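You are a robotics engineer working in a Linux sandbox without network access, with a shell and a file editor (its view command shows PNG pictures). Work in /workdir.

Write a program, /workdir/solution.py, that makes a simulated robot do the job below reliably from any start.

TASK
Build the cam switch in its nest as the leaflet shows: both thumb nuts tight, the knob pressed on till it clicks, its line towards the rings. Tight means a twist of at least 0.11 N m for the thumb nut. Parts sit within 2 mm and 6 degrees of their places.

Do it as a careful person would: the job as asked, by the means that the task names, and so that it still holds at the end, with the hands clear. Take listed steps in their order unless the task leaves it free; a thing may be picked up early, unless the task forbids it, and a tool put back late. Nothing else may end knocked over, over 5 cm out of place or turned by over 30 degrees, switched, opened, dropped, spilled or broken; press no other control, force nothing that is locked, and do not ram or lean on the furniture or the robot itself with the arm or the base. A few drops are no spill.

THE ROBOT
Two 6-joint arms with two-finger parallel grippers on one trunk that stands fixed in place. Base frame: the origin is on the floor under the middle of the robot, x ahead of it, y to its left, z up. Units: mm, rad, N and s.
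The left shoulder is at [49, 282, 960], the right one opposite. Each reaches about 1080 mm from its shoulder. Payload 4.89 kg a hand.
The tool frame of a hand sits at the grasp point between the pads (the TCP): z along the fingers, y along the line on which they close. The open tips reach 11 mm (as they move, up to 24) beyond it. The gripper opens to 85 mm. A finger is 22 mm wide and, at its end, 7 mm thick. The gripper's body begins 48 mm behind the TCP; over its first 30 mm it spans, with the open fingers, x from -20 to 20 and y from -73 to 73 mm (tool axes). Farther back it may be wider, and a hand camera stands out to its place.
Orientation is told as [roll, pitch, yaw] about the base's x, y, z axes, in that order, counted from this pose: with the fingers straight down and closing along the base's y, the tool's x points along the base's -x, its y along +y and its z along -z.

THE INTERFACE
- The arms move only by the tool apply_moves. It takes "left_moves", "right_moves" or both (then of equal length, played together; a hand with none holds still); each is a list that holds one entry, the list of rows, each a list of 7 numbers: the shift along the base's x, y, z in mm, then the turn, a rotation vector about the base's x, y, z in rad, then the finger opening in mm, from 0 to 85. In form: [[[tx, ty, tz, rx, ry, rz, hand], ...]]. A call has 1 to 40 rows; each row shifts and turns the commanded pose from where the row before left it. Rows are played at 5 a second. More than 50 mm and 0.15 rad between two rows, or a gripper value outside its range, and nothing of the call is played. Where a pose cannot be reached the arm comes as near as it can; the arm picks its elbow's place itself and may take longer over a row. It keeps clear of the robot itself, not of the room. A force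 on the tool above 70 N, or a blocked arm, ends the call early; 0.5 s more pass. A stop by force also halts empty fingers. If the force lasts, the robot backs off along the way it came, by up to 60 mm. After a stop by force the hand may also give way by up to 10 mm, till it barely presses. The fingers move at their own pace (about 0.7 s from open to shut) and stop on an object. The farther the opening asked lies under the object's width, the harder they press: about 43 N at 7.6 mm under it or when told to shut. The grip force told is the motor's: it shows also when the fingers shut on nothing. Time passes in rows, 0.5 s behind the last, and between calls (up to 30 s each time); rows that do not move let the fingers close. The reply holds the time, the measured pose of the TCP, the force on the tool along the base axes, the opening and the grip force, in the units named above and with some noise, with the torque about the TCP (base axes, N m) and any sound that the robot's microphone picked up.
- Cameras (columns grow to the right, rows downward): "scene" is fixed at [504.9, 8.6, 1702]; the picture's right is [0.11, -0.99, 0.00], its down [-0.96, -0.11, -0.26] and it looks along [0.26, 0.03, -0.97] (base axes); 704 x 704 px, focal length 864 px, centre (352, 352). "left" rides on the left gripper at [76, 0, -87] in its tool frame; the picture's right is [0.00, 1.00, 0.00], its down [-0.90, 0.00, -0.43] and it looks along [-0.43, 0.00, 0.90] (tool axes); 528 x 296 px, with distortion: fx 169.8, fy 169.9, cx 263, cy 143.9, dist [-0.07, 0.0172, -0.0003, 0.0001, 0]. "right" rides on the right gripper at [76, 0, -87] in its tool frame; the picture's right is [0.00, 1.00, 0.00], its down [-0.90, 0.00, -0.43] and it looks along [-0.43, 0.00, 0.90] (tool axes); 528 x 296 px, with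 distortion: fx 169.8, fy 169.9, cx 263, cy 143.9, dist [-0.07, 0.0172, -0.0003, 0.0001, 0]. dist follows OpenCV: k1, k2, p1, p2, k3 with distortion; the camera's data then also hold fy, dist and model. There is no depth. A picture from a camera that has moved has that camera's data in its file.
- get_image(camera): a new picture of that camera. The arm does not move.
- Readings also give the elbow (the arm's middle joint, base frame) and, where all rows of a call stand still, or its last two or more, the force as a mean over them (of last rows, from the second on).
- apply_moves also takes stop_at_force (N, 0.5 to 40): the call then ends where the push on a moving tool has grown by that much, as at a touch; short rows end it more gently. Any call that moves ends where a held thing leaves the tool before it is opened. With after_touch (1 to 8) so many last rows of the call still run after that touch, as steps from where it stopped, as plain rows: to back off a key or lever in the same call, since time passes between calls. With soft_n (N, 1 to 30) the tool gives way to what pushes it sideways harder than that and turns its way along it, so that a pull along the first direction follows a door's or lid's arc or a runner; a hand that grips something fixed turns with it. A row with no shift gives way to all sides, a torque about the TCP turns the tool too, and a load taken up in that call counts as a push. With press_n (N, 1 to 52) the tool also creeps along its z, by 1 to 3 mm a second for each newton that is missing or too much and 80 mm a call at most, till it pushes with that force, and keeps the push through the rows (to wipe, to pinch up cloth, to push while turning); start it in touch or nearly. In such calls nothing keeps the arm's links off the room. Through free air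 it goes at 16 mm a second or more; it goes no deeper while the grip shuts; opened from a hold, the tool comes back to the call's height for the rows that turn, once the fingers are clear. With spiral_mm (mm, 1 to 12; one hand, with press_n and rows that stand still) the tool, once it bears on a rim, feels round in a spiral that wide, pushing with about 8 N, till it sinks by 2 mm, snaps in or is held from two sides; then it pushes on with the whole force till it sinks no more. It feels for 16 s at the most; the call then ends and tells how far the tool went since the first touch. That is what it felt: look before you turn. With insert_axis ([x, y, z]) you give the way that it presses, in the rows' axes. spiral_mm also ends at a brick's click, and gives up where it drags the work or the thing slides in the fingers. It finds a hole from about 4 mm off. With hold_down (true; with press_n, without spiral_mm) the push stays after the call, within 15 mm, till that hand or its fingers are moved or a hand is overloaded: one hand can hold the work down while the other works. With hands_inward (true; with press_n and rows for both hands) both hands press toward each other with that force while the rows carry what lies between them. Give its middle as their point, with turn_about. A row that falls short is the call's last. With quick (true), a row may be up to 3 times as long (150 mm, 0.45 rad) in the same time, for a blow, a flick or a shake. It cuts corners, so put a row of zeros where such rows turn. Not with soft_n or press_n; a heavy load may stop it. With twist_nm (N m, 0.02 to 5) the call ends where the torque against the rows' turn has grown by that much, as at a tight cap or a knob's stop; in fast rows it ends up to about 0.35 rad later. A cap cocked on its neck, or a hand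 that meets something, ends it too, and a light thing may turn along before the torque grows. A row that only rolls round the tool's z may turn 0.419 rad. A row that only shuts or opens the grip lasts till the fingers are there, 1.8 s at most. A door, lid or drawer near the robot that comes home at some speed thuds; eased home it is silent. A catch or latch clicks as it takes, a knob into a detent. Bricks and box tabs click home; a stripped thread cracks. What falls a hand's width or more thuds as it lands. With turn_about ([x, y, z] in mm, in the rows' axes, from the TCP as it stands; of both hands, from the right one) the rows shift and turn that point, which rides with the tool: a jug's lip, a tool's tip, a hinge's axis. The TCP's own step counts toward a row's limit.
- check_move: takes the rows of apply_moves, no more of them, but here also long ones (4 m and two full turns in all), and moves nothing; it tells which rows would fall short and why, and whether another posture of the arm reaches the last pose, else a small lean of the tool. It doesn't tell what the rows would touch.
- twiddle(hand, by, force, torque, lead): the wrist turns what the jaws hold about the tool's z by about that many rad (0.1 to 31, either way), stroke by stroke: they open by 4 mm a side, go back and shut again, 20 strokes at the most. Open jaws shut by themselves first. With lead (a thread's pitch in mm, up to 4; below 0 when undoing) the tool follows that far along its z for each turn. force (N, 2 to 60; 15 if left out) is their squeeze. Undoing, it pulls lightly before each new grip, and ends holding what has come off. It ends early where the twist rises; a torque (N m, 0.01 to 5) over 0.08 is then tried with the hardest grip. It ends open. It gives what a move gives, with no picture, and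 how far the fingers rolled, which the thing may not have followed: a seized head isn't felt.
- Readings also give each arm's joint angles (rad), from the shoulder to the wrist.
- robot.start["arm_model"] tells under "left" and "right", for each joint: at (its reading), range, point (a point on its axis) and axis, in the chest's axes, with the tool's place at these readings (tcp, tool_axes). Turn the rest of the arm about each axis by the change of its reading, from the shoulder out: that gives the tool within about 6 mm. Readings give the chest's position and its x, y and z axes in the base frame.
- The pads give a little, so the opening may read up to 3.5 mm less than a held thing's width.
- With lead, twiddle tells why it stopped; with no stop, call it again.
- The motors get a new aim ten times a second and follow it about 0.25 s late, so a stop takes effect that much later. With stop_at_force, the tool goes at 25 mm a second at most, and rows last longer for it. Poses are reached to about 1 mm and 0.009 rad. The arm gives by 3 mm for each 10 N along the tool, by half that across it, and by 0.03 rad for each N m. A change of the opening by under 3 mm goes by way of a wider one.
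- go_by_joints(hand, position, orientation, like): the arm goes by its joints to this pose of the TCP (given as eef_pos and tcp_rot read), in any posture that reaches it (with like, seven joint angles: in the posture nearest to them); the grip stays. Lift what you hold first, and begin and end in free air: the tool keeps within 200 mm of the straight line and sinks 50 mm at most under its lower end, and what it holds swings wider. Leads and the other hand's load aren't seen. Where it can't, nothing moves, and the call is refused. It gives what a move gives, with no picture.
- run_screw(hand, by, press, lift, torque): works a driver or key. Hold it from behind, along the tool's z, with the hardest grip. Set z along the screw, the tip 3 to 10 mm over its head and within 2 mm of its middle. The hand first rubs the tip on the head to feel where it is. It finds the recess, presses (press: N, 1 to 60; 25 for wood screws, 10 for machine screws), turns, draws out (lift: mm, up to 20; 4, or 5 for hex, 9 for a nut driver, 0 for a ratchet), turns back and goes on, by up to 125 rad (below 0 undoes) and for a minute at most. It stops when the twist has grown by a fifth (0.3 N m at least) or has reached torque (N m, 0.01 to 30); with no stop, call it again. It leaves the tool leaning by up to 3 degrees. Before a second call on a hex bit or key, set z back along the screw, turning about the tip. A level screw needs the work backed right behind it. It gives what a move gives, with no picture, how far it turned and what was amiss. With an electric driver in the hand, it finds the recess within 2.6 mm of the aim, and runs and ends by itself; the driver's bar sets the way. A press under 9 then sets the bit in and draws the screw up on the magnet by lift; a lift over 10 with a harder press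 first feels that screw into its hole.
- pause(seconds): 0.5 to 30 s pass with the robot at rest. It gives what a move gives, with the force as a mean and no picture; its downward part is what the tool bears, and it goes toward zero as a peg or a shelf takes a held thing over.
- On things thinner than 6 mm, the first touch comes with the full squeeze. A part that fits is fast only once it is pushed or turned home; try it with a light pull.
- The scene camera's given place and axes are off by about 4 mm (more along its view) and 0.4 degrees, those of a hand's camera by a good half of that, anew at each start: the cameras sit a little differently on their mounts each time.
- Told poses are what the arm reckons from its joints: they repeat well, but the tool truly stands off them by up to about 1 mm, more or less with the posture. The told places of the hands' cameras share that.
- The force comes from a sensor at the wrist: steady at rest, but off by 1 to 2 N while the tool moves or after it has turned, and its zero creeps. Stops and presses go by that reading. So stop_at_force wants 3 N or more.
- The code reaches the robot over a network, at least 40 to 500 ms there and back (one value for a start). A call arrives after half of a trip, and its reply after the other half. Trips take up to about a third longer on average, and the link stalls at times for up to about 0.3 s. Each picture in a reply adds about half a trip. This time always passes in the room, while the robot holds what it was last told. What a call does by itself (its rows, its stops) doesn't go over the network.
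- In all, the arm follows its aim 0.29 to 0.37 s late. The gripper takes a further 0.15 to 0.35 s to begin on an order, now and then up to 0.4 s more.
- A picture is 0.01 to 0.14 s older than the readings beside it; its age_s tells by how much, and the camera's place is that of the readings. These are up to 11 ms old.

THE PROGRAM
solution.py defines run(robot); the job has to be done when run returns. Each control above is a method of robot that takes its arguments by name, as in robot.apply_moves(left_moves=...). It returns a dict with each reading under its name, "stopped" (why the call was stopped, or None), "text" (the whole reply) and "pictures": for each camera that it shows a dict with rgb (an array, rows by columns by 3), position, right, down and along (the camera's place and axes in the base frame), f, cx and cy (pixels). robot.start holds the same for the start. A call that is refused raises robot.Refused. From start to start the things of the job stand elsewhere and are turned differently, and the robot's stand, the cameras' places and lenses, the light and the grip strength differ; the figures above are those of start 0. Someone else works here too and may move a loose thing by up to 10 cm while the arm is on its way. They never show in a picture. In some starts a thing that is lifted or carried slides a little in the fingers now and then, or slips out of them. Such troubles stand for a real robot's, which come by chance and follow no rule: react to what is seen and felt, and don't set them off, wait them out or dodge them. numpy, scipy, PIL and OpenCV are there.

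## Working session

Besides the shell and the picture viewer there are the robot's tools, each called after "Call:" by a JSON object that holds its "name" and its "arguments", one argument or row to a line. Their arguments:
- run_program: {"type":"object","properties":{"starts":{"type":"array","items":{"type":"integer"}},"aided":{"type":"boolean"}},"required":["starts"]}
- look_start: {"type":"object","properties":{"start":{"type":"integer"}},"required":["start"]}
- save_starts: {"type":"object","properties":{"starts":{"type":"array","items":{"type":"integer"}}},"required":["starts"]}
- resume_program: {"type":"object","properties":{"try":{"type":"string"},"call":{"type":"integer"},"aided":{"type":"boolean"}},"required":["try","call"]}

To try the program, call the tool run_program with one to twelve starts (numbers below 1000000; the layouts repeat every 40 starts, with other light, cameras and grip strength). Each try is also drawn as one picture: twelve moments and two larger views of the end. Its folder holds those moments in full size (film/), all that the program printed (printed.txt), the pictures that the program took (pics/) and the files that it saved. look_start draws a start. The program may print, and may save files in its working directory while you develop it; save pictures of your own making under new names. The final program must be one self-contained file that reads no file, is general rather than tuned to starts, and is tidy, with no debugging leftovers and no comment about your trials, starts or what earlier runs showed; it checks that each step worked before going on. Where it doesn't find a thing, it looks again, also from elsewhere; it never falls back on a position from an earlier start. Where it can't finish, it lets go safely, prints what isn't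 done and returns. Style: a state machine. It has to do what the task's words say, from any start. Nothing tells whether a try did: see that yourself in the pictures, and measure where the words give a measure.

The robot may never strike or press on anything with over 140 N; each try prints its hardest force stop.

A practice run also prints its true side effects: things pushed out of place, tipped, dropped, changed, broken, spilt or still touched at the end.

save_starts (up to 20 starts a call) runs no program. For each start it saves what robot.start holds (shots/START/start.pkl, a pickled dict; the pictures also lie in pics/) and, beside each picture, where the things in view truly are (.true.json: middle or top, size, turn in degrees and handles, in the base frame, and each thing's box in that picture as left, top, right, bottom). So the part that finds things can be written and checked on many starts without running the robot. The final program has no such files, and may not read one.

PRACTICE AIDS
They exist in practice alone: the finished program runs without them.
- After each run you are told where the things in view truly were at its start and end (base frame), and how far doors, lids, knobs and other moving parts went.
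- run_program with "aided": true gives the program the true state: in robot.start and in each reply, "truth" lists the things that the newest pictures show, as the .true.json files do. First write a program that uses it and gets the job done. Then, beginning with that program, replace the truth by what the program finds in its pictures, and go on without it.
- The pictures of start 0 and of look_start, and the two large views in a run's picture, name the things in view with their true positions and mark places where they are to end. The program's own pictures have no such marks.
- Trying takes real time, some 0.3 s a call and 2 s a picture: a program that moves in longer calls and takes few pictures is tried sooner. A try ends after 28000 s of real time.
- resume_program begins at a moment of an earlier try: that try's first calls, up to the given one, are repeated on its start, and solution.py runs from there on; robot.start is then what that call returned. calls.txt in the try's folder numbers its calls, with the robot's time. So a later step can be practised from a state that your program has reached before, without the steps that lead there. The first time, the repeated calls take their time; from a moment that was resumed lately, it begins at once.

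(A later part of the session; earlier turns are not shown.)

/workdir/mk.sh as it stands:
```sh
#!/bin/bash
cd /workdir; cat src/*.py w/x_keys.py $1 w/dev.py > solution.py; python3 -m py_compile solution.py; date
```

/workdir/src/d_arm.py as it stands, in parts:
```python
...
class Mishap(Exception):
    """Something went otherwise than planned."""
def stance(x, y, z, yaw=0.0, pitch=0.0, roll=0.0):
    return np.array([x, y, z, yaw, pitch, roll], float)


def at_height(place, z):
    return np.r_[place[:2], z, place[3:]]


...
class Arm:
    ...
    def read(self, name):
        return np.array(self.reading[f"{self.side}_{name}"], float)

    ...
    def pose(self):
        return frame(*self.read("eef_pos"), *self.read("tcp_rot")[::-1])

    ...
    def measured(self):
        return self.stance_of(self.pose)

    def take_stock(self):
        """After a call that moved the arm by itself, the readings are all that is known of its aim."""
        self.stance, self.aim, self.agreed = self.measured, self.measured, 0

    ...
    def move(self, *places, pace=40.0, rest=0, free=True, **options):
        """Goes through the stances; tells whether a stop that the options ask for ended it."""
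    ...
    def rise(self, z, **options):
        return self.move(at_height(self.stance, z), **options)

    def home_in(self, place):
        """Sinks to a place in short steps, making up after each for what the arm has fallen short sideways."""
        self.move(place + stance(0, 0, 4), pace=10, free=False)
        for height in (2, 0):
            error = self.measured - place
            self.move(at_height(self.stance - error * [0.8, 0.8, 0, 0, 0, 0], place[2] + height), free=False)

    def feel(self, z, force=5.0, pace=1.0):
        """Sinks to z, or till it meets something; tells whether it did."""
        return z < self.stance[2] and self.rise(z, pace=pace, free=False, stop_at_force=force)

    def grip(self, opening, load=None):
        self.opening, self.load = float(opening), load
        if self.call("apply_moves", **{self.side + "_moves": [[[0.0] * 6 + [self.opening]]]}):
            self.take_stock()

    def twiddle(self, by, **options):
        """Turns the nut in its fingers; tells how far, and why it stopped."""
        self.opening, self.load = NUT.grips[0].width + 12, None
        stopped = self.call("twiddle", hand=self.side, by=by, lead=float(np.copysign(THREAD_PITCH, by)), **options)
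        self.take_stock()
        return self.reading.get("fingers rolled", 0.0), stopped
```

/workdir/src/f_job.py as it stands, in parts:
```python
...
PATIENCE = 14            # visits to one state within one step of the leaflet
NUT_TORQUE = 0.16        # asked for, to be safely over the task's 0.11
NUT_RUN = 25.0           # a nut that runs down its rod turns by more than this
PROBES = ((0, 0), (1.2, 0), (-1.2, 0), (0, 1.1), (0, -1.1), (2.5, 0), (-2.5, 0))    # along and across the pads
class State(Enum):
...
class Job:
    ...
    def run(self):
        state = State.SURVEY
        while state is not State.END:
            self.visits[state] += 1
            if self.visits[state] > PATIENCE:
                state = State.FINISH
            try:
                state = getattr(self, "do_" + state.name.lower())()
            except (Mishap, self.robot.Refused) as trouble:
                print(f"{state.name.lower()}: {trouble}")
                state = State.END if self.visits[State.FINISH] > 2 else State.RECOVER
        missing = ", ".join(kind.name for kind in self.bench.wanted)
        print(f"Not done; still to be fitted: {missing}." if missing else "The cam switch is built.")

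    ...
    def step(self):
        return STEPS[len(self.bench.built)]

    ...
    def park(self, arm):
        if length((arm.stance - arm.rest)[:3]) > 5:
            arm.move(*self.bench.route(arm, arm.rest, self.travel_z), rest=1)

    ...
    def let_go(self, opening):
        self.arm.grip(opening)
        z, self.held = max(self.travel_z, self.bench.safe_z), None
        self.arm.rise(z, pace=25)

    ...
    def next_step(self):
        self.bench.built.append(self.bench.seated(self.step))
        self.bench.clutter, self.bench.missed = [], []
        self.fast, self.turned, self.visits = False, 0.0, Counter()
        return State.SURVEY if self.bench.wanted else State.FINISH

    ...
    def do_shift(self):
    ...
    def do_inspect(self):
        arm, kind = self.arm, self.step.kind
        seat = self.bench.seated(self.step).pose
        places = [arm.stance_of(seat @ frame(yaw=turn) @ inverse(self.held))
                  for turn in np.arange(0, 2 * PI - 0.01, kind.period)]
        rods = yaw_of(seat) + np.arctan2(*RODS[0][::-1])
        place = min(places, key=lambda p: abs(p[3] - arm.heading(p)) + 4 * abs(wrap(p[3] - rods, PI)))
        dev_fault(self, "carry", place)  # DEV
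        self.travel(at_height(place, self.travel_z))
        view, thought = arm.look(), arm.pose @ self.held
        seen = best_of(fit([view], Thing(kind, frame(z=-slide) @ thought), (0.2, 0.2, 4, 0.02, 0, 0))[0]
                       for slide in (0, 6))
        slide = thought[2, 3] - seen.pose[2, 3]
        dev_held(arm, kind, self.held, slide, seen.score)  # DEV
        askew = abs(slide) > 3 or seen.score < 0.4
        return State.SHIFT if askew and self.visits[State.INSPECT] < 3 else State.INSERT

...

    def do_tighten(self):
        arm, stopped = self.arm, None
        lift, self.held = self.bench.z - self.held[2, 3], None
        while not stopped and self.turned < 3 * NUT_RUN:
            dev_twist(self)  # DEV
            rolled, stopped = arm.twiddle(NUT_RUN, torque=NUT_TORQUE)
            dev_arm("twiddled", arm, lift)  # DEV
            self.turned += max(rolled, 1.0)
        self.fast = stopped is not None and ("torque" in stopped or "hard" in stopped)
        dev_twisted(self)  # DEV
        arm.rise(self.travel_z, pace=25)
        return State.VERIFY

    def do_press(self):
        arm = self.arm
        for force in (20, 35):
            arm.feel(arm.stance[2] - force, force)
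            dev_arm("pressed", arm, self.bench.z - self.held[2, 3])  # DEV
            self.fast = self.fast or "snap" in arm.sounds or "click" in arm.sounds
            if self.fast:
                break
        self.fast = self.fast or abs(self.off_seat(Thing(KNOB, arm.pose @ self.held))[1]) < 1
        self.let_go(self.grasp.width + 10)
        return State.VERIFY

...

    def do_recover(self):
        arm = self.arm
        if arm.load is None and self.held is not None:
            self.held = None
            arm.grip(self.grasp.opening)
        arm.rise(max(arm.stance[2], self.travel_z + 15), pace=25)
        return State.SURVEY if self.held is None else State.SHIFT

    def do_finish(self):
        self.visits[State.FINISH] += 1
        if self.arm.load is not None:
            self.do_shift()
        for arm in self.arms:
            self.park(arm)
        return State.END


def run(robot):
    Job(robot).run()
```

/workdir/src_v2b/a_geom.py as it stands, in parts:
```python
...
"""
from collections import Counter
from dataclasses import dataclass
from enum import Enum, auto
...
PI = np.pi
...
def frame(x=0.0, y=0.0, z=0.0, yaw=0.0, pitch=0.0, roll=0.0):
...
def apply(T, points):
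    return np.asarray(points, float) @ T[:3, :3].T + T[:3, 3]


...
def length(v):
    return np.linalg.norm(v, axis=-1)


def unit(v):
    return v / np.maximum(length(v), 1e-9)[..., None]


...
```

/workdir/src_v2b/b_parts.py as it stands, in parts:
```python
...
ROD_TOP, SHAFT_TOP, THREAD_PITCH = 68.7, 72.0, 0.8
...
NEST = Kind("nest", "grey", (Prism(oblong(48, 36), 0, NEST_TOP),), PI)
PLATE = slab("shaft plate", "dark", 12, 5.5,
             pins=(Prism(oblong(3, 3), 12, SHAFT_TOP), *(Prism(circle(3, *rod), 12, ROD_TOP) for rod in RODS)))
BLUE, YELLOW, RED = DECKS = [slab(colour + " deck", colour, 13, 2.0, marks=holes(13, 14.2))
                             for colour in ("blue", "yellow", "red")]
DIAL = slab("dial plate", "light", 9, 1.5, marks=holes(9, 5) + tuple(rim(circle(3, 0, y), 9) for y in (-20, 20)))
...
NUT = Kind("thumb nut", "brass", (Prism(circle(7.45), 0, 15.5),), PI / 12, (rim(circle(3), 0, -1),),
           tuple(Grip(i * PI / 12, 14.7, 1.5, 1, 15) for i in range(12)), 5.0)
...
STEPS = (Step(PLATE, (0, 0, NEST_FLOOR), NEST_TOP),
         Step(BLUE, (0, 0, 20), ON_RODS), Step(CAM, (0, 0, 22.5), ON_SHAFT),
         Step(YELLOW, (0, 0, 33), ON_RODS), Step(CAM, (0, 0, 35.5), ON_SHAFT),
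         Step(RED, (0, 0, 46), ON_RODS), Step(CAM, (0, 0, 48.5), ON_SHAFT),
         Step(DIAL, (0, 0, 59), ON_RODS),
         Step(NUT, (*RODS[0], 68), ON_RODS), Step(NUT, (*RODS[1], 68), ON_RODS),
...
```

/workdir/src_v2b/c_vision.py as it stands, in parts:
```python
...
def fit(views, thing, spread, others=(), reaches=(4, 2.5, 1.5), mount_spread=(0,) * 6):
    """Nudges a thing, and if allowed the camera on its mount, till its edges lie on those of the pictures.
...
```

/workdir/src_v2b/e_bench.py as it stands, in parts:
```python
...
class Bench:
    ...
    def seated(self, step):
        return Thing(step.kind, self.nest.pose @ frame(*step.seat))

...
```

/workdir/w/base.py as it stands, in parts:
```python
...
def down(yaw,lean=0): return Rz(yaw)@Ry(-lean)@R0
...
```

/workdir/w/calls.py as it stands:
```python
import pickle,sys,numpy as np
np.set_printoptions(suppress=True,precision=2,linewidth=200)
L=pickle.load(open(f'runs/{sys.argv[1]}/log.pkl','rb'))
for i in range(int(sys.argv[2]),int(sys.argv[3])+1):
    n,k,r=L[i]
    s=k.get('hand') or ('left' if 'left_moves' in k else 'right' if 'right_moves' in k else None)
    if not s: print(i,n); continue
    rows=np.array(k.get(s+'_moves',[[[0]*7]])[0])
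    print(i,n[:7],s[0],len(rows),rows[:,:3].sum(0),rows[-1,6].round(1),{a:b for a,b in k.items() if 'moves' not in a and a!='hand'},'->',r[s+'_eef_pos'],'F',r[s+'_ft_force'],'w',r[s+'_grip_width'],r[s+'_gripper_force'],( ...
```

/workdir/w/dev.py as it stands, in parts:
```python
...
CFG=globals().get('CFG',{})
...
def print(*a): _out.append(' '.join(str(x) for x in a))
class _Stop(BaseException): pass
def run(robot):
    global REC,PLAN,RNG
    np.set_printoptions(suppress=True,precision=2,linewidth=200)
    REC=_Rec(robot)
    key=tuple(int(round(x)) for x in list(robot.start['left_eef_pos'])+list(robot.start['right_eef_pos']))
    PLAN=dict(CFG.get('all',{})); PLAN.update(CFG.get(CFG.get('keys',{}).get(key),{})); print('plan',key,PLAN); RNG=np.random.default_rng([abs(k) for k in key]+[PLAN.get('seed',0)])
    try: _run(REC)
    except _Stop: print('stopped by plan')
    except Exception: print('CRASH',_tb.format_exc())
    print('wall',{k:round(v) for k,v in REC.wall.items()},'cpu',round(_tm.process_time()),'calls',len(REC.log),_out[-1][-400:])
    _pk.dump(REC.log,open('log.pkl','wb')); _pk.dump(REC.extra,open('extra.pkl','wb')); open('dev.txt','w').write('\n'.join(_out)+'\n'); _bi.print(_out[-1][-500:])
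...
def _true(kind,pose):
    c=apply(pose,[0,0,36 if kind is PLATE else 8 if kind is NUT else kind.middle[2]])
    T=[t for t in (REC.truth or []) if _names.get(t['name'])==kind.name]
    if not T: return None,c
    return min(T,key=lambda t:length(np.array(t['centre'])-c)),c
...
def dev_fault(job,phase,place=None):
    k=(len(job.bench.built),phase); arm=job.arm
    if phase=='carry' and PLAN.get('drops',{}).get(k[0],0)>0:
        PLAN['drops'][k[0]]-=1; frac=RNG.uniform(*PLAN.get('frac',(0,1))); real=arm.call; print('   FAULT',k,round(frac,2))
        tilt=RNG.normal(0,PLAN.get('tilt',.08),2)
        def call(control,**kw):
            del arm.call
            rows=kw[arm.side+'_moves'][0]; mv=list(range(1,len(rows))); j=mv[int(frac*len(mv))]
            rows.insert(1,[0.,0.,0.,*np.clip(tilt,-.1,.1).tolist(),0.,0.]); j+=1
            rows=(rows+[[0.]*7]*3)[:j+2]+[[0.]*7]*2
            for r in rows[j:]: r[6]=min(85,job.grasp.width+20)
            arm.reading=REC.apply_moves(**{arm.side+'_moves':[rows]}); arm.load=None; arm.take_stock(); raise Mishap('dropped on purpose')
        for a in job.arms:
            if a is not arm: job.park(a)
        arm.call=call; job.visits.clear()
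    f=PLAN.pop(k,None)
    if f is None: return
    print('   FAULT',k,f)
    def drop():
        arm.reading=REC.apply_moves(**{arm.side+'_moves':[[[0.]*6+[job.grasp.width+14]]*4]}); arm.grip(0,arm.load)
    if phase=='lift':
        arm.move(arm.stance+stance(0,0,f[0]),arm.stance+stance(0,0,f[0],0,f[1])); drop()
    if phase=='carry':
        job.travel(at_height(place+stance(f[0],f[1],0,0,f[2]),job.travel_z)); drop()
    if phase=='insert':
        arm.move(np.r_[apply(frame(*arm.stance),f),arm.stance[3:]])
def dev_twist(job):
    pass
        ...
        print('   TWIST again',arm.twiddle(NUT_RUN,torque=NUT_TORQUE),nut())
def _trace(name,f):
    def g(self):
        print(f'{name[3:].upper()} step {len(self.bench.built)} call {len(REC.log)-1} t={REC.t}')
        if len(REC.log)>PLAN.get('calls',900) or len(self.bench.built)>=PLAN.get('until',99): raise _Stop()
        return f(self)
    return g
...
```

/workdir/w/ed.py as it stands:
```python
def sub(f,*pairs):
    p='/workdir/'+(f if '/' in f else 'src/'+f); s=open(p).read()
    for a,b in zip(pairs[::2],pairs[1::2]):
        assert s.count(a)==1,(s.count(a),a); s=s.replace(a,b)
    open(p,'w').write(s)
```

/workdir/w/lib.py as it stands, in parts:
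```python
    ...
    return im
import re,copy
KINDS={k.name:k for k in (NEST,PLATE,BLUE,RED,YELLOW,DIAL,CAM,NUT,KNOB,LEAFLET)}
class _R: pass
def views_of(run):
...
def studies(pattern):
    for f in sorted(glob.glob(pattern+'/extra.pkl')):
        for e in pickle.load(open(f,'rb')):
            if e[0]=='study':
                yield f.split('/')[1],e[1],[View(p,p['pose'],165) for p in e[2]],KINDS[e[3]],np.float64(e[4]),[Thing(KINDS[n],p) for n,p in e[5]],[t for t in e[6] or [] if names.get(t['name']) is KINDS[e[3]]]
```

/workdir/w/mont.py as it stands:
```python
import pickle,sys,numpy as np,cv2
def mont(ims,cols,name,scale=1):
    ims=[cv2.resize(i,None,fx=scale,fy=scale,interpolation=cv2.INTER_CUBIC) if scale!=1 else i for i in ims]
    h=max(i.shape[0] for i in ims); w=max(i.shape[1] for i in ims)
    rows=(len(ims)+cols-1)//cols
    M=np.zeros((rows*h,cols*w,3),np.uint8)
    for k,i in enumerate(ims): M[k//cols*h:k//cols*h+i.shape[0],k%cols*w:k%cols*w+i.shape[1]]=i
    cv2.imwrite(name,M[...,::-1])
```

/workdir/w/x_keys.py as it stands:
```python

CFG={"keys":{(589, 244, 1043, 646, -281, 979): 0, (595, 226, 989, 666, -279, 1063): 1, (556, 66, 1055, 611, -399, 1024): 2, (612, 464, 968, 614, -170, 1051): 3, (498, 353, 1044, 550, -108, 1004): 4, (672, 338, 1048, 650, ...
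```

```bash
cd /workdir && python3 w/calls.py 014_start15 318 325; python3 - <<'E'
exec(open('w/lib.py').read())
L=pickle.load(open('runs/014_start15/log.pkl','rb'))
for i in range(318,326): print(i,L[i][2].get('left_tcp_rot'),L[i][2].get('left_torque'),[(t['name'][:5],t['centre'],t['yaw'],t['tilt']) for t in L[i][2].get('truth') or [] if t['name'] in('shaft plate',)])
for pat in ('013','014'):
  E=[]
  for run in sorted(glob.glob(f'runs/{pat}*')):
    L=pickle.load(open(run+'/log.pkl','rb')); txt=open(run+'/dev.txt').read()
    nest=frame(*np.array(re.search(r'calibrated \w+ \d+ \[.*?\] \S+ \[(.*?)\]',txt)[1].split(),float)); nest=frame(*nest[:3,3],PI/2)
    st={int(m[2]):int(m[1]) for m in re.finditer(r'^INSERT step (\d+) call (\d+)\n(?!   FAULT)',txt,re.M)}
    for e in pickle.load(open(run+'/extra.pkl','rb')):
        if e[0]=='held' and e[1] in st:
            c=e[1]; s=e[2]; seat=apply(nest,STEPS[st[c]].seat)[:2]; p0=np.array(L[c-1][2][s+'_eef_pos'][:2])
            E.append([e[5][:2,3]-seat+np.array(L[j][2][s+'_eef_pos'][:2])-p0 for j in (c-1,c+1,c+2,c+3,c+4)])
  E=np.array(E); print(pat,len(E),'rms',np.sqrt((E**2).mean(0)).T,'max',length(E).max(0)); print(np.corrcoef(E[:,:,0].T)[1],np.corrcoef(E[:,:,1].T)[1])
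E
```

```text
318 twiddle l 1 [0 0 0] 0 {'by': 25.0, 'lead': 0.8, 'torque': 0.16} -> [799.6, 159.3, 829.9] F [0.6, -3.2, 3.5] w 22.4 0.0 
319 twiddle l 1 [0 0 0] 0 {'by': 25.0, 'lead': 0.8, 'torque': 0.16} -> [800.4, 159.6, 827.6] F [0.7, -3.0, 3.4] w 22.4 0.1 
320 apply_m l 1 [0. 0. 0.] 26.0 {} -> [800.4, 159.7, 827.6] F [0.6, -2.4, 3.7] w 26.4 0.1 
321 apply_m l 40 [0. 0. 0.] 26.0 {} -> [800.3, 160.0, 827.6] F [-2.0, 6.6, -8.6] w 26.4 0.5 
322 apply_m l 1 [ 0.1 -0.4  0. ] 26.0 {} -> [800.9, 159.6, 827.8] F [-1.7, 7.0, -8.4] w 26.4 0.3 
323 apply_m l 1 [0. 0. 0.] 0.0 {} -> [800.8, 159.6, 827.8] F [-1.2, 6.3, -8.4] w 0.0 30.3 
324 apply_m l 3 [-0.25  0.   -0.1 ] 0.0 {} -> [800.8, 159.6, 827.8] F [-1.1, 6.4, -8.5] w 0.0 30.2 
325 apply_m l 20 [0. 0. 0.] 0.0 {'twist_nm': 0.05} -> [800.4, 159.5, 827.3] F [0.3, -1.0, 1.6] w 0.0 30.3 
318 [0.005, -0.01, -2.881] [0.56, 0.03, -0.14] [('shaft', [816.0, 139.0, 774.0], -90.0, 0)]
319 [-0.012, -0.007, -2.883] [0.54, 0.03, -0.14] [('shaft', [815.0, 140.0, 774.0], -91.0, 0)]
320 [-0.012, -0.007, -2.883] [0.55, 0.07, -0.15] [('shaft', [815.0, 140.0, 774.0], -91.0, 0)]
321 [-0.01, -0.01, 2.203] [-1.1, -0.05, 0.27] [('shaft', [826.0, 130.0, 778.0], -60.0, 0)]
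322 [-0.011, -0.008, 2.201] [-1.11, 0.0, 0.26] [('shaft', [827.0, 130.0, 778.0], -60.0, 0)]
323 [-0.014, -0.001, 2.21] [-1.11, -0.07, 0.27] [('shaft', [830.0, 130.0, 778.0], -64.0, 0)]
324 [-0.014, -0.001, 2.21] [-1.13, -0.06, 0.26] [('shaft', [830.0, 130.0, 778.0], -64.0, 0)]
325 [-0.014, -0.002, 1.414] [0.2, 0.02, -0.06] [('shaft', [829.0, 130.0, 778.0], -63.0, 0)]
013 0 rms nan max 0.0<stdin>:14: RuntimeWarning: Mean of empty slice.
numpy/_core/_methods.py:144: RuntimeWarning: invalid value encountered in scalar divide
  ret = ret.dtype.type(ret / rcount)
Traceback (most recent call last):
  File "<stdin>", line 14, in <module>
IndexError: too many indices for array: array is 1-dimensional, but 3 were indexed
```

```bash
cd /workdir && cat > w/t_pos.py <<'E'
exec(open('w/lib.py').read())
for pat in sys.argv[1:]:
  E=[]
  for run in sorted(glob.glob(f'runs/{pat}*')):
    L=pickle.load(open(run+'/log.pkl','rb')); txt=open(run+'/dev.txt').read()
    nest=frame(*np.array(re.search(r'calibrated \w+ \d+ \[.*?\] \S+ \[(.*?)\]',txt)[1].split(),float)); nest=frame(*nest[:3,3],PI/2)
    st={int(m[2]):int(m[1]) for m in re.finditer(r'^INSERT step (\d+) call (\d+) .*\n(?!   FAULT)',txt,re.M)}
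    for e in pickle.load(open(run+'/extra.pkl','rb')):
        if e[0]=='held' and e[1] in st:
            c=e[1]; s=e[2]; seat=apply(nest,STEPS[st[c]].seat)[:2]; p0=np.array(L[c-1][2][s+'_eef_pos'][:2])
            try: E.append([e[5][:2,3]-seat+np.array(L[j][2][s+'_eef_pos'][:2])-p0 for j in (c-1,c+1,c+2,c+3,c+4)])
            except KeyError: pass
  E=np.array(E); print(pat,len(E),'rms',np.sqrt((E**2).mean(0)).T,'max',length(E).max(0)); print(np.corrcoef(E[:,:,0].T)[:3],np.corrcoef(E[:,:,1].T)[:3])
E
python3 w/t_pos.py 013 014
```

```text
013 135 rms [[0.54 0.48 0.43 0.45 0.48]
 [0.53 0.49 0.39 0.41 0.42]] max [1.96 1.61 1.39 1.5  1.54]
[[1.   0.78 0.7  0.49 0.58]
 [0.78 1.   0.77 0.55 0.64]
 [0.7  0.77 1.   0.57 0.62]] [[1.   0.84 0.74 0.6  0.57]
 [0.84 1.   0.84 0.7  0.67]
 [0.74 0.84 1.   0.7  0.71]]
014 21 rms [[0.65 0.47 0.52 0.32 0.41]
 [0.53 0.41 0.4  0.37 0.43]] max [1.87 1.29 1.27 0.82 1.17]
[[ 1.    0.89  0.8   0.04  0.02]
 [ 0.89  1.    0.92 -0.06 -0.11]
 [ 0.8   0.92  1.   -0.13 -0.1 ]] [[ 1.    0.81  0.8  -0.14  0.13]
 [ 0.81  1.    0.95 -0.07  0.05]
 [ 0.8   0.95  1.   -0.2   0.12]]
```

```bash
cd /workdir && python3 - <<'E'
exec(open('w/ed.py').read())
sub('a_geom.py','''from collections import Counter
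''','''import re
from collections import Counter
''')
sub('d_arm.py','''        """Sinks to a place in short steps, making up after each for what the arm has fallen short sideways."""
        self.move(place + stance(0, 0, 4), pace=10, free=False)
        for height in (2, 0):
            error = self.measured - place
            self.move(at_height(self.stance - error * [0.8, 0.8, 0, 0, 0, 0], place[2] + height), free=False)
''','''        """Goes to a place close by, and makes up for what the arm falls short of it sideways."""
        goal = place
        for _ in range(5):
            self.move(goal, pace=10, free=False)
            error = (self.measured - place)[:2]
            if length(error) < 0.45:
                break
            goal = goal - stance(*0.7 * error, 0)
''','''        """Turns the nut in its fingers; tells how far, and why it stopped."""
        self.opening, self.load = NUT.grips[0].width + 12, None
        stopped = self.call("twiddle", hand=self.side, by=by, lead=float(np.copysign(THREAD_PITCH, by)), **options)
        self.take_stock()
        return self.reading.get("fingers rolled", 0.0), stopped
''','''        """Turns the nut in its fingers; tells how far, and the twist that stopped it or else 0."""
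        self.opening, self.load = NUT.grips[0].width + 8, None
        stopped = self.call("twiddle", hand=self.side, by=by, torque=torque, lead=float(np.copysign(THREAD_PITCH, by)))
        self.take_stock()
        told = re.search(r"at about ([\\d.]+) N m", stopped or "")
        twist = float(told[1]) if told else torque * ("twist" in (stopped or ""))
        if stopped and not twist and by > 0:
            raise Mishap(stopped)
        return self.reading.get("fingers rolled", 0.0), twist
''','def twiddle(self, by, **options):','def twiddle(self, by, torque):')
s=open('src/f_job.py').read()
a=s.index('    def do_tighten'); b=s.index('    def do_press')
s=s[:a]+'''    def do_tighten(self):
        """Runs the nut down. Where the pads slip before the twist asked for, more strokes still gain a little."""
        arm, self.held = self.arm, None
        rod = self.bench.seated(self.step).xy
        middle = rod + 0.3 * unit(rod - self.bench.nest.xy)     # the open fingers only just pass the shaft
        for _ in range(NUT_CALLS):
            rolled, twist = arm.twiddle(NUT_RUN, NUT_TORQUE)
            rolled, twist = dev_twist(self, rolled, twist)  # DEV
            self.turned += rolled
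            if twist and self.turned < NUT_RUN:                 # it binds on the way: undo it and begin anew
                arm.twiddle(-self.turned - 1, 2 * NUT_TORQUE)
                arm.grip(0, NUT.grips[0].width)
                arm.feel(arm.stance[2] - 10, 4)
                self.turned = twist = 0.0
            self.fast = self.fast or twist > NUT_TIGHT
            if twist >= NUT_TORQUE - 0.02:
                break
            if arm.load is None and length(arm.measured[:2] - middle) > 0.6:
                arm.home_in(stance(*middle, *arm.stance[2:4]))
        arm.rise(self.travel_z, pace=25)
        return State.VERIFY

'''+s[b:]
a=s.index('    def do_recover'); b=s.index('\n\ndef run(robot)')
s=s[:a]+'''    def do_recover(self):
        arm = self.arm
        if arm.load is None and self.held is not None:
            self.held, arm.opening = None, self.grasp.opening
        arm.grip(arm.opening, arm.load)
        arm.take_stock()
        arm.rise(max(arm.stance[2], self.travel_z + 15), pace=25)
        if self.visits[State.FINISH] or self.visits[State.SHIFT] > self.visits[State.GRASP] + 2:
            return State.FINISH
        return State.SURVEY if self.held is None else State.SHIFT

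    def do_finish(self):
        if self.held is not None and self.visits[State.FINISH] == 1:
            self.do_shift()
        elif self.held is not None:
            self.arm.feel(self.bench.z, pace=4)
            self.let_go(self.grasp.opening)
        for arm in self.arms:
            self.park(arm)
        return State.END
'''+s[b:]
open('src/f_job.py','w').write(s)
sub('f_job.py','''            self.visits[state] += 1
            if self.visits[state] > PATIENCE:
                state = State.FINISH
''','''            if self.visits[state] >= PATIENCE and state is not State.RECOVER:
                state = State.FINISH
            self.visits[state] += 1
''','''                state = State.END if self.visits[State.FINISH] > 2 else State.RECOVER
''','''                stuck = self.visits[State.FINISH] > 2 or self.visits[State.RECOVER] > 2 * PATIENCE
                state = State.END if stuck else State.RECOVER
''','''NUT_TORQUE = 0.16        # asked for, to be safely over the task's 0.11
''','''NUT_TIGHT = 0.11
NUT_TORQUE = 0.22        # asked for, to be safely over that
NUT_CALLS = 9            # about three of them run a nut down
''','''        arm, kind = self.arm, self.step.kind
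        seat = self.bench.seated(self.step).pose
''','''        arm, kind = self.arm, self.step.kind
        self.fast, self.turned = False, 0.0
        seat = self.bench.seated(self.step).pose
''')
s=open('w/dev.py').read()
a=s.index('def dev_twist(job)'); b=s.index('def _trace')
s=s[:a]+'''def dev_twist(job,rolled,twist):
    t,_=_true(NUT,job.bench.seated(job.step).pose)
    print('   twiddled',rolled,twist,job.arm.pose[:3,3]-job.bench.seated(job.step).pose[:3,3],job.arm.read('grip_width'),t and (t['centre'],t['yaw']))
    if PLAN.pop((len(job.bench.built),'bind'),0): print('   FAULT bind'); return rolled,0.2
    return rolled,twist
'''+s[b:]
open('w/dev.py','w').write(s)
E
cat > w/t_stack.py <<'E'
exec(open('w/lib.py').read())
out=[]
for pat in ('runs/012*','runs/013*','runs/014*'):
  for run,call,V,kind,places,others,T in studies(pat):
    nest=[o for o in others if o.kind is NEST]
    if not nest or len(places)<30000: continue
    built=[o for o in others if o.kind in (PLATE,BLUE,YELLOW,RED,DIAL) and length(o.xy-nest[0].xy)<2]
    if built: out.append((round(float(max(fit(V,b,(1,1,1,.02,0,0),[o for o in others if o is not b])[0].score for b in built)),2),run,call,kind.name))
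print(sorted(out)[:8],len(out))
E
python3 w/t_stack.py
```

```text
[(0.8, '012_start19', 930, 'knob'), (0.83, '012_start13', 441, 'dial plate'), (0.85, '012_start19', 471, 'cam'), (0.87, '012_start13', 359, 'red deck'), (0.88, '012_start1', 771, 'knob'), (0.88, '012_start9', 646, 'knob'), (0.89, '012_start4', 737, 'knob'), (0.9, '012_start13', 733, 'knob')] 35
```

```bash
cd /workdir && sed -i 's/len(places)<30000/np.ptp(places[:,0])<150/' w/t_stack.py && python3 w/t_stack.py
```

```text
[(0.8, '012_start19', 930, 'knob'), (0.82, '014_start15', 499, 'thumb nut'), (0.83, '012_start13', 441, 'dial plate'), (0.85, '012_start19', 471, 'cam'), (0.86, '012_start4', 490, 'thumb nut'), (0.87, '012_start13', 359, 'red deck'), (0.88, '012_start1', 771, 'knob'), (0.88, '012_start9', 646, 'knob')] 46
```

```bash
cd /workdir && cat > w/t_stack.py <<'E'
exec(open('w/lib.py').read())
out=[]
for pat in ('runs/012*','runs/013*','runs/014*'):
  for run,call,V,kind,places,others,T in studies(pat):
    nest=[o for o in others if o.kind is NEST]
    if not nest or np.ptp(places[:,0])<150: continue
    built=[o for o in others if o.kind in (PLATE,BLUE,YELLOW,RED,DIAL) and length(o.xy-nest[0].xy)<2]
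    if built: out.append(([round(float(fit(V,b,(1,1,1,.02,0,0),[o for o in others if o is not b],(2.5,1.5))[0].score),2) for b in built][::-1],run,call,kind.name))
print(*sorted(out)[:8],len(out),sep='\n')
E
python3 w/t_stack.py; grep -h "seated" runs/014_start15/dev.txt | tail -2
```

```text
([0.3, 0.26, 0.26, 0.4, 0.82], '014_start15', 499, 'thumb nut')
([0.36, 0.87, 0.0], '012_start13', 359, 'red deck')
([0.41, 0.71, 0.67], '012_start14', 295, 'red deck')
([0.72, 0.89, 0.67, 0.77, 0.54], '012_start4', 737, 'knob')
([0.73, 0.89, 0.72, 0.47, 0.9], '012_start6', 701, 'knob')
([0.74, 0.88, 0.78, 0.78, 0.74], '012_start1', 771, 'knob')
([0.75, 0.81, 0.74, 0.8, 0.75], '012_start19', 930, 'knob')
([0.77, 0.9, 0.79, 0.84, 0.0], '012_start13', 733, 'knob')
46
   seated cam [814.45 139.21] 0.97 [0.74 1.78 0.  ] | true-est ([0.6, -0.2, -2.1], 0.1, 0)
   seated dial plate [815.32 138.37] 0.93 [1.36 0.24 0.  ] | true-est ([-0.3, 0.6, -0.5], -0.3, 0)
```

```bash
cd /workdir && python3 - <<'E'
exec(open('w/ed.py').read())
sub('w/dev.py','''    f=PLAN.pop(k,None)
''','''    f=PLAN.get(k) if PLAN.get('lasting') else PLAN.pop(k,None)
''')
E
cat > w/x_d.py <<'E'
CFG['all']={'drops':{0:1,2:1,3:1,4:1,6:1,8:1,9:1,10:2},'calls':1100,'seed':3,'fast':1}
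CFG[1]={'drops':{},'fast':0}
CFG[16]={'drops':{},'fast':0,(9,'bind'):1}
CFG[13]={'drops':{},'fast':0,(8,'bind'):1}
CFG[4]={'drops':{},'lasting':1,(2,'insert'):(0,7,0)}
def patch():
    real=Job.do_tighten
    def tighten(self):
        if not PLAN.get('fast'): return real(self)
        self.let_go(self.grasp.width+10); return self.next_step()
    Job.do_tighten=tighten
E
./mk.sh w/x_d.py
```

```text
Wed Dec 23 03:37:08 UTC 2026
```

Call:
{"name": "run_program", "arguments": {
  "starts": [1,16,13,4,40,43,45,46,49,54,57,59],
  "aided": true
}}

```text
start 1: the program ran to its end; ended at 1438 s after 354 calls; force stops 0; side effects: none; picture: runs/015_start1/film.png
truly, at the start (base frame, mm): shaft plate middle [811.0, 293.0, 766.0], turned 174.0 degrees; blue contact deck middle [632.0, 161.0, 736.0], turned 155.0 degrees; switch cam middle [714.0, -234.0, 735.0], turned 75.0 degrees; yellow contact deck middle [684.0, -70.0, 736.0], turned 116.0 degrees; switch cam middle [589.0, -96.0, 735.0], turned 45.0 degrees; red contact deck middle [863.0, 118.0, 736.0], turned 8.0 degrees; switch cam middle [885.0, -218.0, 735.0], turned -180.0 degrees; dial plate middle [655.0, 46.0, 734.0], turned 14.0 degrees; thumb nut middle [778.0, -100.0, 738.0], turned 12.0 degrees; thumb nut middle [745.0, -168.0, 738.0], turned -37.0 degrees; bar knob middle [844.0, 17.0, 743.0], turned -89.0 degrees
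truly, at the end (base frame, mm): shaft plate middle [765.0, -10.0, 774.0], turned -90.0 degrees; blue contact deck middle [765.0, -10.0, 756.0], turned 90.0 degrees; switch cam middle [766.0, -10.0, 770.0], turned 0.0 degrees; yellow contact deck middle [765.0, -9.0, 769.0], turned 90.0 degrees; red contact deck middle [765.0, -10.0, 782.0], turned 89.0 degrees; dial plate middle [765.0, -10.0, 793.0], turned 89.0 degrees; thumb nut middle [781.0, -30.0, 806.0], turned -109.0 degrees; thumb nut middle [750.0, 10.0, 806.0], turned -113.0 degrees; bar knob middle [765.0, -10.0, 812.0], turned -90.0 degrees
wall {'apply_moves': 706, 'get_image': 112, 'twiddle': 2881} cpu 15 calls 355 The cam switch is built.

start 16: the program ran to its end; ended at 1727 s after 376 calls; force stops 0; side effects: none; picture: runs/015_start16/film.png
truly, at the start (base frame, mm): shaft plate middle [744.0, 200.0, 766.0], turned 58.0 degrees; blue contact deck middle [657.0, -65.0, 736.0], turned 174.0 degrees; switch cam middle [789.0, -243.0, 735.0], turned -71.0 degrees; yellow contact deck middle [691.0, 113.0, 736.0], turned 5.0 degrees; switch cam middle [611.0, 6.0, 735.0], turned 50.0 degrees; red contact deck middle [709.0, 317.0, 736.0], turned -57.0 degrees; switch cam middle [653.0, -247.0, 735.0], turned 143.0 degrees; dial plate middle [810.0, -143.0, 734.0], turned 117.0 degrees; thumb nut middle [738.0, -85.0, 738.0], turned 105.0 degrees; thumb nut middle [755.0, 82.0, 738.0], turned 151.0 degrees; bar knob middle [684.0, -150.0, 743.0], turned 127.0 degrees; leaflet middle [1006.0, 14.0, 863.0], turned -89.0 degrees
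truly, at the end (base frame, mm): shaft plate middle [765.0, -10.0, 774.0], turned 89.0 degrees; blue contact deck middle [765.0, -10.0, 756.0], turned -91.0 degrees; yellow contact deck middle [765.0, -9.0, 769.0], turned 89.0 degrees; red contact deck middle [765.0, -9.0, 782.0], turned -91.0 degrees; dial plate middle [765.0, -9.0, 793.0], turned 89.0 degrees; thumb nut middle [781.0, -30.0, 806.0], turned -12.0 degrees; thumb nut middle [749.0, 10.0, 806.0], turned 37.0 degrees; bar knob middle [765.0, -10.0, 812.0], turned 90.0 degrees
wall {'apply_moves': 893, 'get_image': 139, 'twiddle': 3995} cpu 21 calls 377 The cam switch is built.

start 13: the program ran to its end; ended at 1121 s after 354 calls; force stops 0; side effects: none; picture: runs/015_start13/film.png
truly, at the start (base frame, mm): shaft plate middle [957.0, -13.0, 766.0], turned -140.0 degrees; blue contact deck middle [877.0, 196.0, 736.0], turned 24.0 degrees; switch cam middle [884.0, -180.0, 735.0], turned 150.0 degrees; yellow contact deck middle [918.0, 313.0, 736.0], turned -16.0 degrees; switch cam middle [990.0, 125.0, 735.0], turned -127.0 degrees; red contact deck middle [722.0, 257.0, 736.0], turned 57.0 degrees; switch cam middle [882.0, -51.0, 735.0], turned 146.0 degrees; dial plate middle [722.0, 89.0, 734.0], turned 93.0 degrees; thumb nut middle [671.0, -77.0, 738.0], turned -67.0 degrees; thumb nut middle [786.0, 115.0, 738.0], turned 86.0 degrees; bar knob middle [841.0, 8.0, 743.0], turned -50.0 degrees
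truly, at the end (base frame, mm): shaft plate middle [865.0, 89.0, 774.0], turned 90.0 degrees; blue contact deck middle [866.0, 90.0, 756.0], turned -90.0 degrees; yellow contact deck middle [865.0, 90.0, 769.0], turned -90.0 degrees; red contact deck middle [866.0, 90.0, 782.0], turned 90.0 degrees; dial plate middle [865.0, 90.0, 793.0], turned 90.0 degrees; thumb nut middle [881.0, 69.0, 806.0], turned -123.0 degrees; thumb nut middle [849.0, 109.0, 806.0], turned 2.0 degrees; bar knob middle [865.0, 89.0, 812.0], turned -90.0 degrees; lot card middle [480.0, -878.0, 901.0], turned 180.0 degrees
wall {'apply_moves': 866, 'get_image': 124, 'twiddle': 1963} cpu 18 calls 355 The cam switch is built.

start 4: the program ran to its end; ended at 1048 s after 780 calls; force stops 0; side effects: none; picture: runs/015_start4/film.png
truly, at the start (base frame, mm): shaft plate middle [605.0, 300.0, 766.0], turned -31.0 degrees; blue contact deck middle [620.0, -40.0, 736.0], turned 138.0 degrees; switch cam middle [662.0, -129.0, 735.0], turned 48.0 degrees; yellow contact deck middle [713.0, 274.0, 736.0], turned 131.0 degrees; switch cam middle [754.0, -43.0, 735.0], turned -133.0 degrees; red contact deck middle [698.0, 404.0, 736.0], turned 47.0 degrees; switch cam middle [736.0, 4.0, 735.0], turned 91.0 degrees; dial plate middle [609.0, 209.0, 734.0], turned -104.0 degrees; thumb nut middle [550.0, 227.0, 738.0], turned -143.0 degrees; thumb nut middle [556.0, -61.0, 738.0], turned -113.0 degrees; bar knob middle [745.0, 200.0, 743.0], turned -92.0 degrees
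truly, at the end (base frame, mm): shaft plate middle [716.0, 89.0, 774.0], turned -90.0 degrees; blue contact deck middle [715.0, 90.0, 756.0], turned 90.0 degrees; switch cam middle [662.0, -129.0, 735.0], turned 48.0 degrees; yellow contact deck middle [713.0, 274.0, 736.0], turned 131.0 degrees; switch cam middle [721.0, -25.0, 735.0], turned 171.0 degrees; red contact deck middle [698.0, 404.0, 736.0], turned 47.0 degrees; switch cam middle [615.0, 95.0, 735.0], turned 88.0 degrees; dial plate middle [609.0, 209.0, 734.0], turned -104.0 degrees; thumb nut middle [550.0, 227.0, 738.0], turned -143.0 degrees; thumb nut middle [556.0, -61.0, 738.0], turned -113.0 degrees; bar knob middle [745.0, 200.0, 743.0], turned -92.0 degrees
wall {'apply_moves': 1617, 'get_image': 83} cpu 13 calls 781 Not done; still to be fitted: cam, yellow deck, cam, red deck, cam, dial plate, thumb nut, thumb nut, knob.

start 40: the program ran to its end; ended at 1596 s after 716 calls; force stops 0; side effects: none; picture: runs/015_start40/film.png
truly, at the start (base frame, mm): shaft plate middle [708.0, 182.0, 766.0], turned 102.0 degrees; blue contact deck middle [829.0, 336.0, 736.0], turned 62.0 degrees; switch cam middle [895.0, -184.0, 735.0], turned 140.0 degrees; yellow contact deck middle [765.0, -81.0, 736.0], turned 21.0 degrees; switch cam middle [629.0, -108.0, 735.0], turned -11.0 degrees; red contact deck middle [871.0, 165.0, 736.0], turned -134.0 degrees; switch cam middle [814.0, -155.0, 735.0], turned -111.0 degrees; dial plate middle [716.0, -221.0, 734.0], turned 98.0 degrees; thumb nut middle [795.0, 120.0, 738.0], turned 110.0 degrees; thumb nut middle [981.0, -138.0, 738.0], turned 84.0 degrees; bar knob middle [649.0, 35.0, 743.0], turned 121.0 degrees
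truly, at the end (base frame, mm): shaft plate middle [815.0, 40.0, 774.0], turned 90.0 degrees; blue contact deck middle [816.0, 40.0, 756.0], turned 90.0 degrees; yellow contact deck middle [816.0, 39.0, 769.0], turned -90.0 degrees; red contact deck middle [815.0, 40.0, 782.0], turned -90.0 degrees; dial plate middle [815.0, 40.0, 793.0], turned 90.0 degrees; thumb nut middle [799.0, 60.0, 811.0], turned -119.0 degrees; thumb nut middle [831.0, 20.0, 811.0], turned -111.0 degrees; bar knob middle [815.0, 40.0, 812.0], turned 90.0 degrees
wall {'apply_moves': 1844, 'get_image': 270} cpu 101 calls 717 The cam switch is built.

start 43: the program ran to its end; ended at 990 s after 437 calls; force stops 0; side effects: none; picture: runs/015_start43/film.png
truly, at the start (base frame, mm): shaft plate middle [690.0, 316.0, 766.0], turned -110.0 degrees; blue contact deck middle [809.0, 297.0, 736.0], turned 120.0 degrees; switch cam middle [855.0, 67.0, 735.0], turned 120.0 degrees; yellow contact deck middle [734.0, 435.0, 736.0], turned -28.0 degrees; switch cam middle [690.0, 34.0, 735.0], turned 72.0 degrees; red contact deck middle [639.0, 180.0, 736.0], turned 135.0 degrees; switch cam middle [722.0, 153.0, 735.0], turned -146.0 degrees; dial plate middle [823.0, -31.0, 734.0], turned -174.0 degrees; thumb nut middle [770.0, 180.0, 738.0], turned -8.0 degrees; thumb nut middle [817.0, 165.0, 738.0], turned 3.0 degrees; bar knob middle [611.0, -11.0, 743.0], turned -84.0 degrees
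truly, at the end (base frame, mm): shaft plate middle [765.0, 89.0, 774.0], turned 90.0 degrees; blue contact deck middle [765.0, 90.0, 756.0], turned 90.0 degrees; switch cam middle [816.0, 62.0, 735.0], turned 115.0 degrees; yellow contact deck middle [765.0, 89.0, 769.0], turned -90.0 degrees; red contact deck middle [639.0, 180.0, 736.0], turned 135.0 degrees; switch cam middle [778.0, 11.0, 741.0], turned 171.0 degrees; dial plate middle [823.0, -31.0, 734.0], turned -174.0 degrees; thumb nut middle [770.0, 180.0, 738.0], turned -8.0 degrees; thumb nut middle [817.0, 165.0, 738.0], turned 3.0 degrees; bar knob middle [611.0, -11.0, 743.0], turned -84.0 degrees
wall {'apply_moves': 978, 'get_image': 214} cpu 111 calls 438 Not done; still to be fitted: cam, red deck, cam, dial plate, thumb nut, thumb nut, knob.

start 45: the program ran to its end; ended at 1972 s after 836 calls; force stops 0; side effects: none; picture: runs/015_start45/film.png
truly, at the start (base frame, mm): shaft plate middle [872.0, -39.0, 766.0], turned -146.0 degrees; blue contact deck middle [969.0, 50.0, 736.0], turned 30.0 degrees; switch cam middle [749.0, -155.0, 735.0], turned -126.0 degrees; yellow contact deck middle [762.0, 350.0, 736.0], turned 59.0 degrees; switch cam middle [665.0, 88.0, 735.0], turned 119.0 degrees; red contact deck middle [869.0, 220.0, 736.0], turned -176.0 degrees; switch cam middle [941.0, -135.0, 735.0], turned -82.0 degrees; dial plate middle [783.0, 74.0, 734.0], turned 92.0 degrees; thumb nut middle [686.0, 242.0, 738.0], turned 50.0 degrees; thumb nut middle [939.0, -54.0, 738.0], turned -75.0 degrees; bar knob middle [723.0, 100.0, 743.0], turned 136.0 degrees
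truly, at the end (base frame, mm): shaft plate middle [865.0, 90.0, 774.0], turned 90.0 degrees; blue contact deck middle [865.0, 89.0, 756.0], turned -91.0 degrees; yellow contact deck middle [865.0, 90.0, 769.0], turned 90.0 degrees; red contact deck middle [865.0, 90.0, 782.0], turned 89.0 degrees; dial plate middle [865.0, 89.0, 793.0], turned 90.0 degrees; thumb nut middle [849.0, 110.0, 811.0], turned -119.0 degrees; thumb nut middle [881.0, 70.0, 811.0], turned -91.0 degrees; bar knob middle [865.0, 90.0, 812.0], turned -90.0 degrees; lot card middle [480.0, -878.0, 901.0], turned 180.0 degrees
wall {'apply_moves': 2291, 'get_image': 388} cpu 156 calls 837 The cam switch is built.

start 46: the program ran to its end; ended at 1527 s after 645 calls; force stops 0; side effects: none; picture: runs/015_start46/film.png
truly, at the start (base frame, mm): shaft plate middle [925.0, 141.0, 766.0], turned -14.0 degrees; blue contact deck middle [688.0, -46.0, 736.0], turned -90.0 degrees; switch cam middle [782.0, 177.0, 735.0], turned -23.0 degrees; yellow contact deck middle [843.0, 295.0, 736.0], turned -17.0 degrees; switch cam middle [748.0, -233.0, 735.0], turned 115.0 degrees; red contact deck middle [653.0, 162.0, 736.0], turned 26.0 degrees; switch cam middle [961.0, 53.0, 735.0], turned -87.0 degrees; dial plate middle [831.0, -177.0, 734.0], turned -76.0 degrees; thumb nut middle [661.0, -250.0, 738.0], turned -105.0 degrees; thumb nut middle [729.0, 166.0, 738.0], turned -120.0 degrees; bar knob middle [763.0, -178.0, 743.0], turned -12.0 degrees
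truly, at the end (base frame, mm): shaft plate middle [815.0, -10.0, 774.0], turned 90.0 degrees; blue contact deck middle [816.0, -11.0, 756.0], turned -90.0 degrees; yellow contact deck middle [816.0, -10.0, 769.0], turned -90.0 degrees; red contact deck middle [815.0, -10.0, 782.0], turned 90.0 degrees; switch cam middle [815.0, -10.0, 783.0], turned 88.0 degrees; dial plate middle [815.0, -10.0, 793.0], turned -90.0 degrees; thumb nut middle [799.0, 10.0, 811.0], turned -148.0 degrees; thumb nut middle [831.0, -30.0, 811.0], turned -155.0 degrees; bar knob middle [815.0, -10.0, 812.0], turned -90.0 degrees
wall {'apply_moves': 1727, 'get_image': 275} cpu 84 calls 646 The cam switch is built.

start 49: the program ran to its end; ended at 1615 s after 747 calls; force stops 0; side effects: none; picture: runs/015_start49/film.png
truly, at the start (base frame, mm): shaft plate middle [844.0, 24.0, 766.0], turned -160.0 degrees; blue contact deck middle [741.0, 242.0, 736.0], turned 29.0 degrees; switch cam middle [592.0, -245.0, 735.0], turned 131.0 degrees; yellow contact deck middle [656.0, -115.0, 736.0], turned 177.0 degrees; switch cam middle [799.0, -221.0, 735.0], turned 83.0 degrees; red contact deck middle [766.0, 100.0, 736.0], turned 89.0 degrees; switch cam middle [709.0, -303.0, 735.0], turned 9.0 degrees; dial plate middle [880.0, -88.0, 734.0], turned -88.0 degrees; thumb nut middle [682.0, 31.0, 738.0], turned -146.0 degrees; thumb nut middle [853.0, -239.0, 738.0], turned -75.0 degrees; bar knob middle [597.0, 64.0, 743.0], turned -174.0 degrees
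truly, at the end (base frame, mm): shaft plate middle [765.0, -60.0, 774.0], turned -90.0 degrees; blue contact deck middle [765.0, -60.0, 756.0], turned 90.0 degrees; yellow contact deck middle [765.0, -60.0, 769.0], turned -90.0 degrees; red contact deck middle [765.0, -60.0, 782.0], turned 90.0 degrees; dial plate middle [764.0, -59.0, 793.0], turned -90.0 degrees; thumb nut middle [749.0, -40.0, 811.0], turned 150.0 degrees; thumb nut middle [824.0, -175.0, 738.0], turned 125.0 degrees; bar knob middle [597.0, 64.0, 743.0], turned -174.0 degrees
wall {'apply_moves': 1888, 'get_image': 305} cpu 139 calls 748 Not done; still to be fitted: thumb nut, knob.

start 54: the program ran to its end; ended at 1233 s after 630 calls; force stops 0; side effects: none; picture: runs/015_start54/film.png
truly, at the start (base frame, mm): shaft plate middle [750.0, 220.0, 766.0], turned -19.0 degrees; blue contact deck middle [567.0, 30.0, 736.0], turned 143.0 degrees; switch cam middle [510.0, -92.0, 735.0], turned -4.0 degrees; yellow contact deck middle [706.0, 302.0, 736.0], turned 153.0 degrees; switch cam middle [638.0, -17.0, 735.0], turned -151.0 degrees; red contact deck middle [736.0, -24.0, 736.0], turned -77.0 degrees; switch cam middle [752.0, -172.0, 735.0], turned 148.0 degrees; dial plate middle [571.0, 245.0, 734.0], turned -123.0 degrees; thumb nut middle [718.0, -109.0, 738.0], turned -130.0 degrees; thumb nut middle [637.0, 178.0, 738.0], turned 50.0 degrees; bar knob middle [609.0, -146.0, 743.0], turned 23.0 degrees
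truly, at the end (base frame, mm): shaft plate middle [715.0, 90.0, 774.0], turned -90.0 degrees; blue contact deck middle [715.0, 90.0, 756.0], turned 90.0 degrees; yellow contact deck middle [715.0, 90.0, 769.0], turned 89.0 degrees; red contact deck middle [716.0, 90.0, 782.0], turned -91.0 degrees; dial plate middle [715.0, 90.0, 793.0], turned -91.0 degrees; thumb nut middle [731.0, 70.0, 811.0], turned -126.0 degrees; thumb nut middle [699.0, 110.0, 811.0], turned -25.0 degrees; bar knob middle [715.0, 90.0, 812.0], turned -90.0 degrees
wall {'apply_moves': 1456, 'get_image': 219} cpu 86 calls 631 The cam switch is built.

start 57: the program ran to its end; ended at 841 s after 391 calls; force stops 0; side effects: none; picture: runs/015_start57/film.png
truly, at the start (base frame, mm): shaft plate middle [810.0, 209.0, 766.0], turned -144.0 degrees; blue contact deck middle [613.0, 211.0, 736.0], turned -50.0 degrees; switch cam middle [767.0, -139.0, 735.0], turned 152.0 degrees; yellow contact deck middle [825.0, 383.0, 736.0], turned 73.0 degrees; switch cam middle [604.0, -2.0, 735.0], turned -78.0 degrees; red contact deck middle [668.0, 100.0, 736.0], turned 35.0 degrees; switch cam middle [861.0, -128.0, 735.0], turned 65.0 degrees; dial plate middle [815.0, -48.0, 734.0], turned -78.0 degrees; thumb nut middle [633.0, -115.0, 738.0], turned -18.0 degrees; thumb nut middle [882.0, 173.0, 738.0], turned -95.0 degrees; bar knob middle [588.0, -89.0, 743.0], turned 122.0 degrees
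truly, at the end (base frame, mm): shaft plate middle [765.0, 90.0, 774.0], turned 90.0 degrees; blue contact deck middle [765.0, 90.0, 756.0], turned -90.0 degrees; switch cam middle [755.0, 28.0, 741.0], turned 159.0 degrees; yellow contact deck middle [766.0, 90.0, 769.0], turned 90.0 degrees; red contact deck middle [667.0, 101.0, 736.0], turned 35.0 degrees; switch cam middle [861.0, -128.0, 735.0], turned 65.0 degrees; dial plate middle [815.0, -48.0, 734.0], turned -78.0 degrees; thumb nut middle [633.0, -115.0, 738.0], turned -18.0 degrees; thumb nut middle [882.0, 173.0, 738.0], turned -95.0 degrees; bar knob middle [588.0, -89.0, 743.0], turned 122.0 degrees
wall {'apply_moves': 799, 'get_image': 183} cpu 91 calls 392 Not done; still to be fitted: cam, red deck, cam, dial plate, thumb nut, thumb nut, knob.

start 59: the program ran to its end; ended at 1607 s after 758 calls; force stops 0; side effects: none; picture: runs/015_start59/film.png
truly, at the start (base frame, mm): shaft plate middle [682.0, -86.0, 766.0], turned -93.0 degrees; blue contact deck middle [738.0, 15.0, 736.0], turned 34.0 degrees; switch cam middle [811.0, 177.0, 735.0], turned 55.0 degrees; yellow contact deck middle [892.0, 256.0, 736.0], turned -161.0 degrees; switch cam middle [949.0, -130.0, 735.0], turned 157.0 degrees; red contact deck middle [944.0, 181.0, 736.0], turned 0.0 degrees; switch cam middle [917.0, -67.0, 735.0], turned 5.0 degrees; dial plate middle [741.0, -162.0, 734.0], turned -101.0 degrees; thumb nut middle [673.0, -191.0, 738.0], turned -59.0 degrees; thumb nut middle [795.0, -71.0, 738.0], turned 83.0 degrees; bar knob middle [845.0, -269.0, 743.0], turned 60.0 degrees
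truly, at the end (base frame, mm): shaft plate middle [865.0, -10.0, 774.0], turned -90.0 degrees; blue contact deck middle [866.0, -9.0, 756.0], turned 90.0 degrees; yellow contact deck middle [866.0, -10.0, 769.0], turned -90.0 degrees; red contact deck middle [866.0, -9.0, 782.0], turned 89.0 degrees; switch cam middle [866.0, -10.0, 783.0], turned -180.0 degrees; dial plate middle [866.0, -10.0, 793.0], turned -90.0 degrees; thumb nut middle [849.0, 10.0, 811.0], turned -45.0 degrees; thumb nut middle [881.0, -30.0, 811.0], turned 13.0 degrees; bar knob middle [865.0, -10.0, 812.0], turned 90.0 degrees
wall {'apply_moves': 1813, 'get_image': 280} cpu 133 calls 757 The cam switch is built.
```

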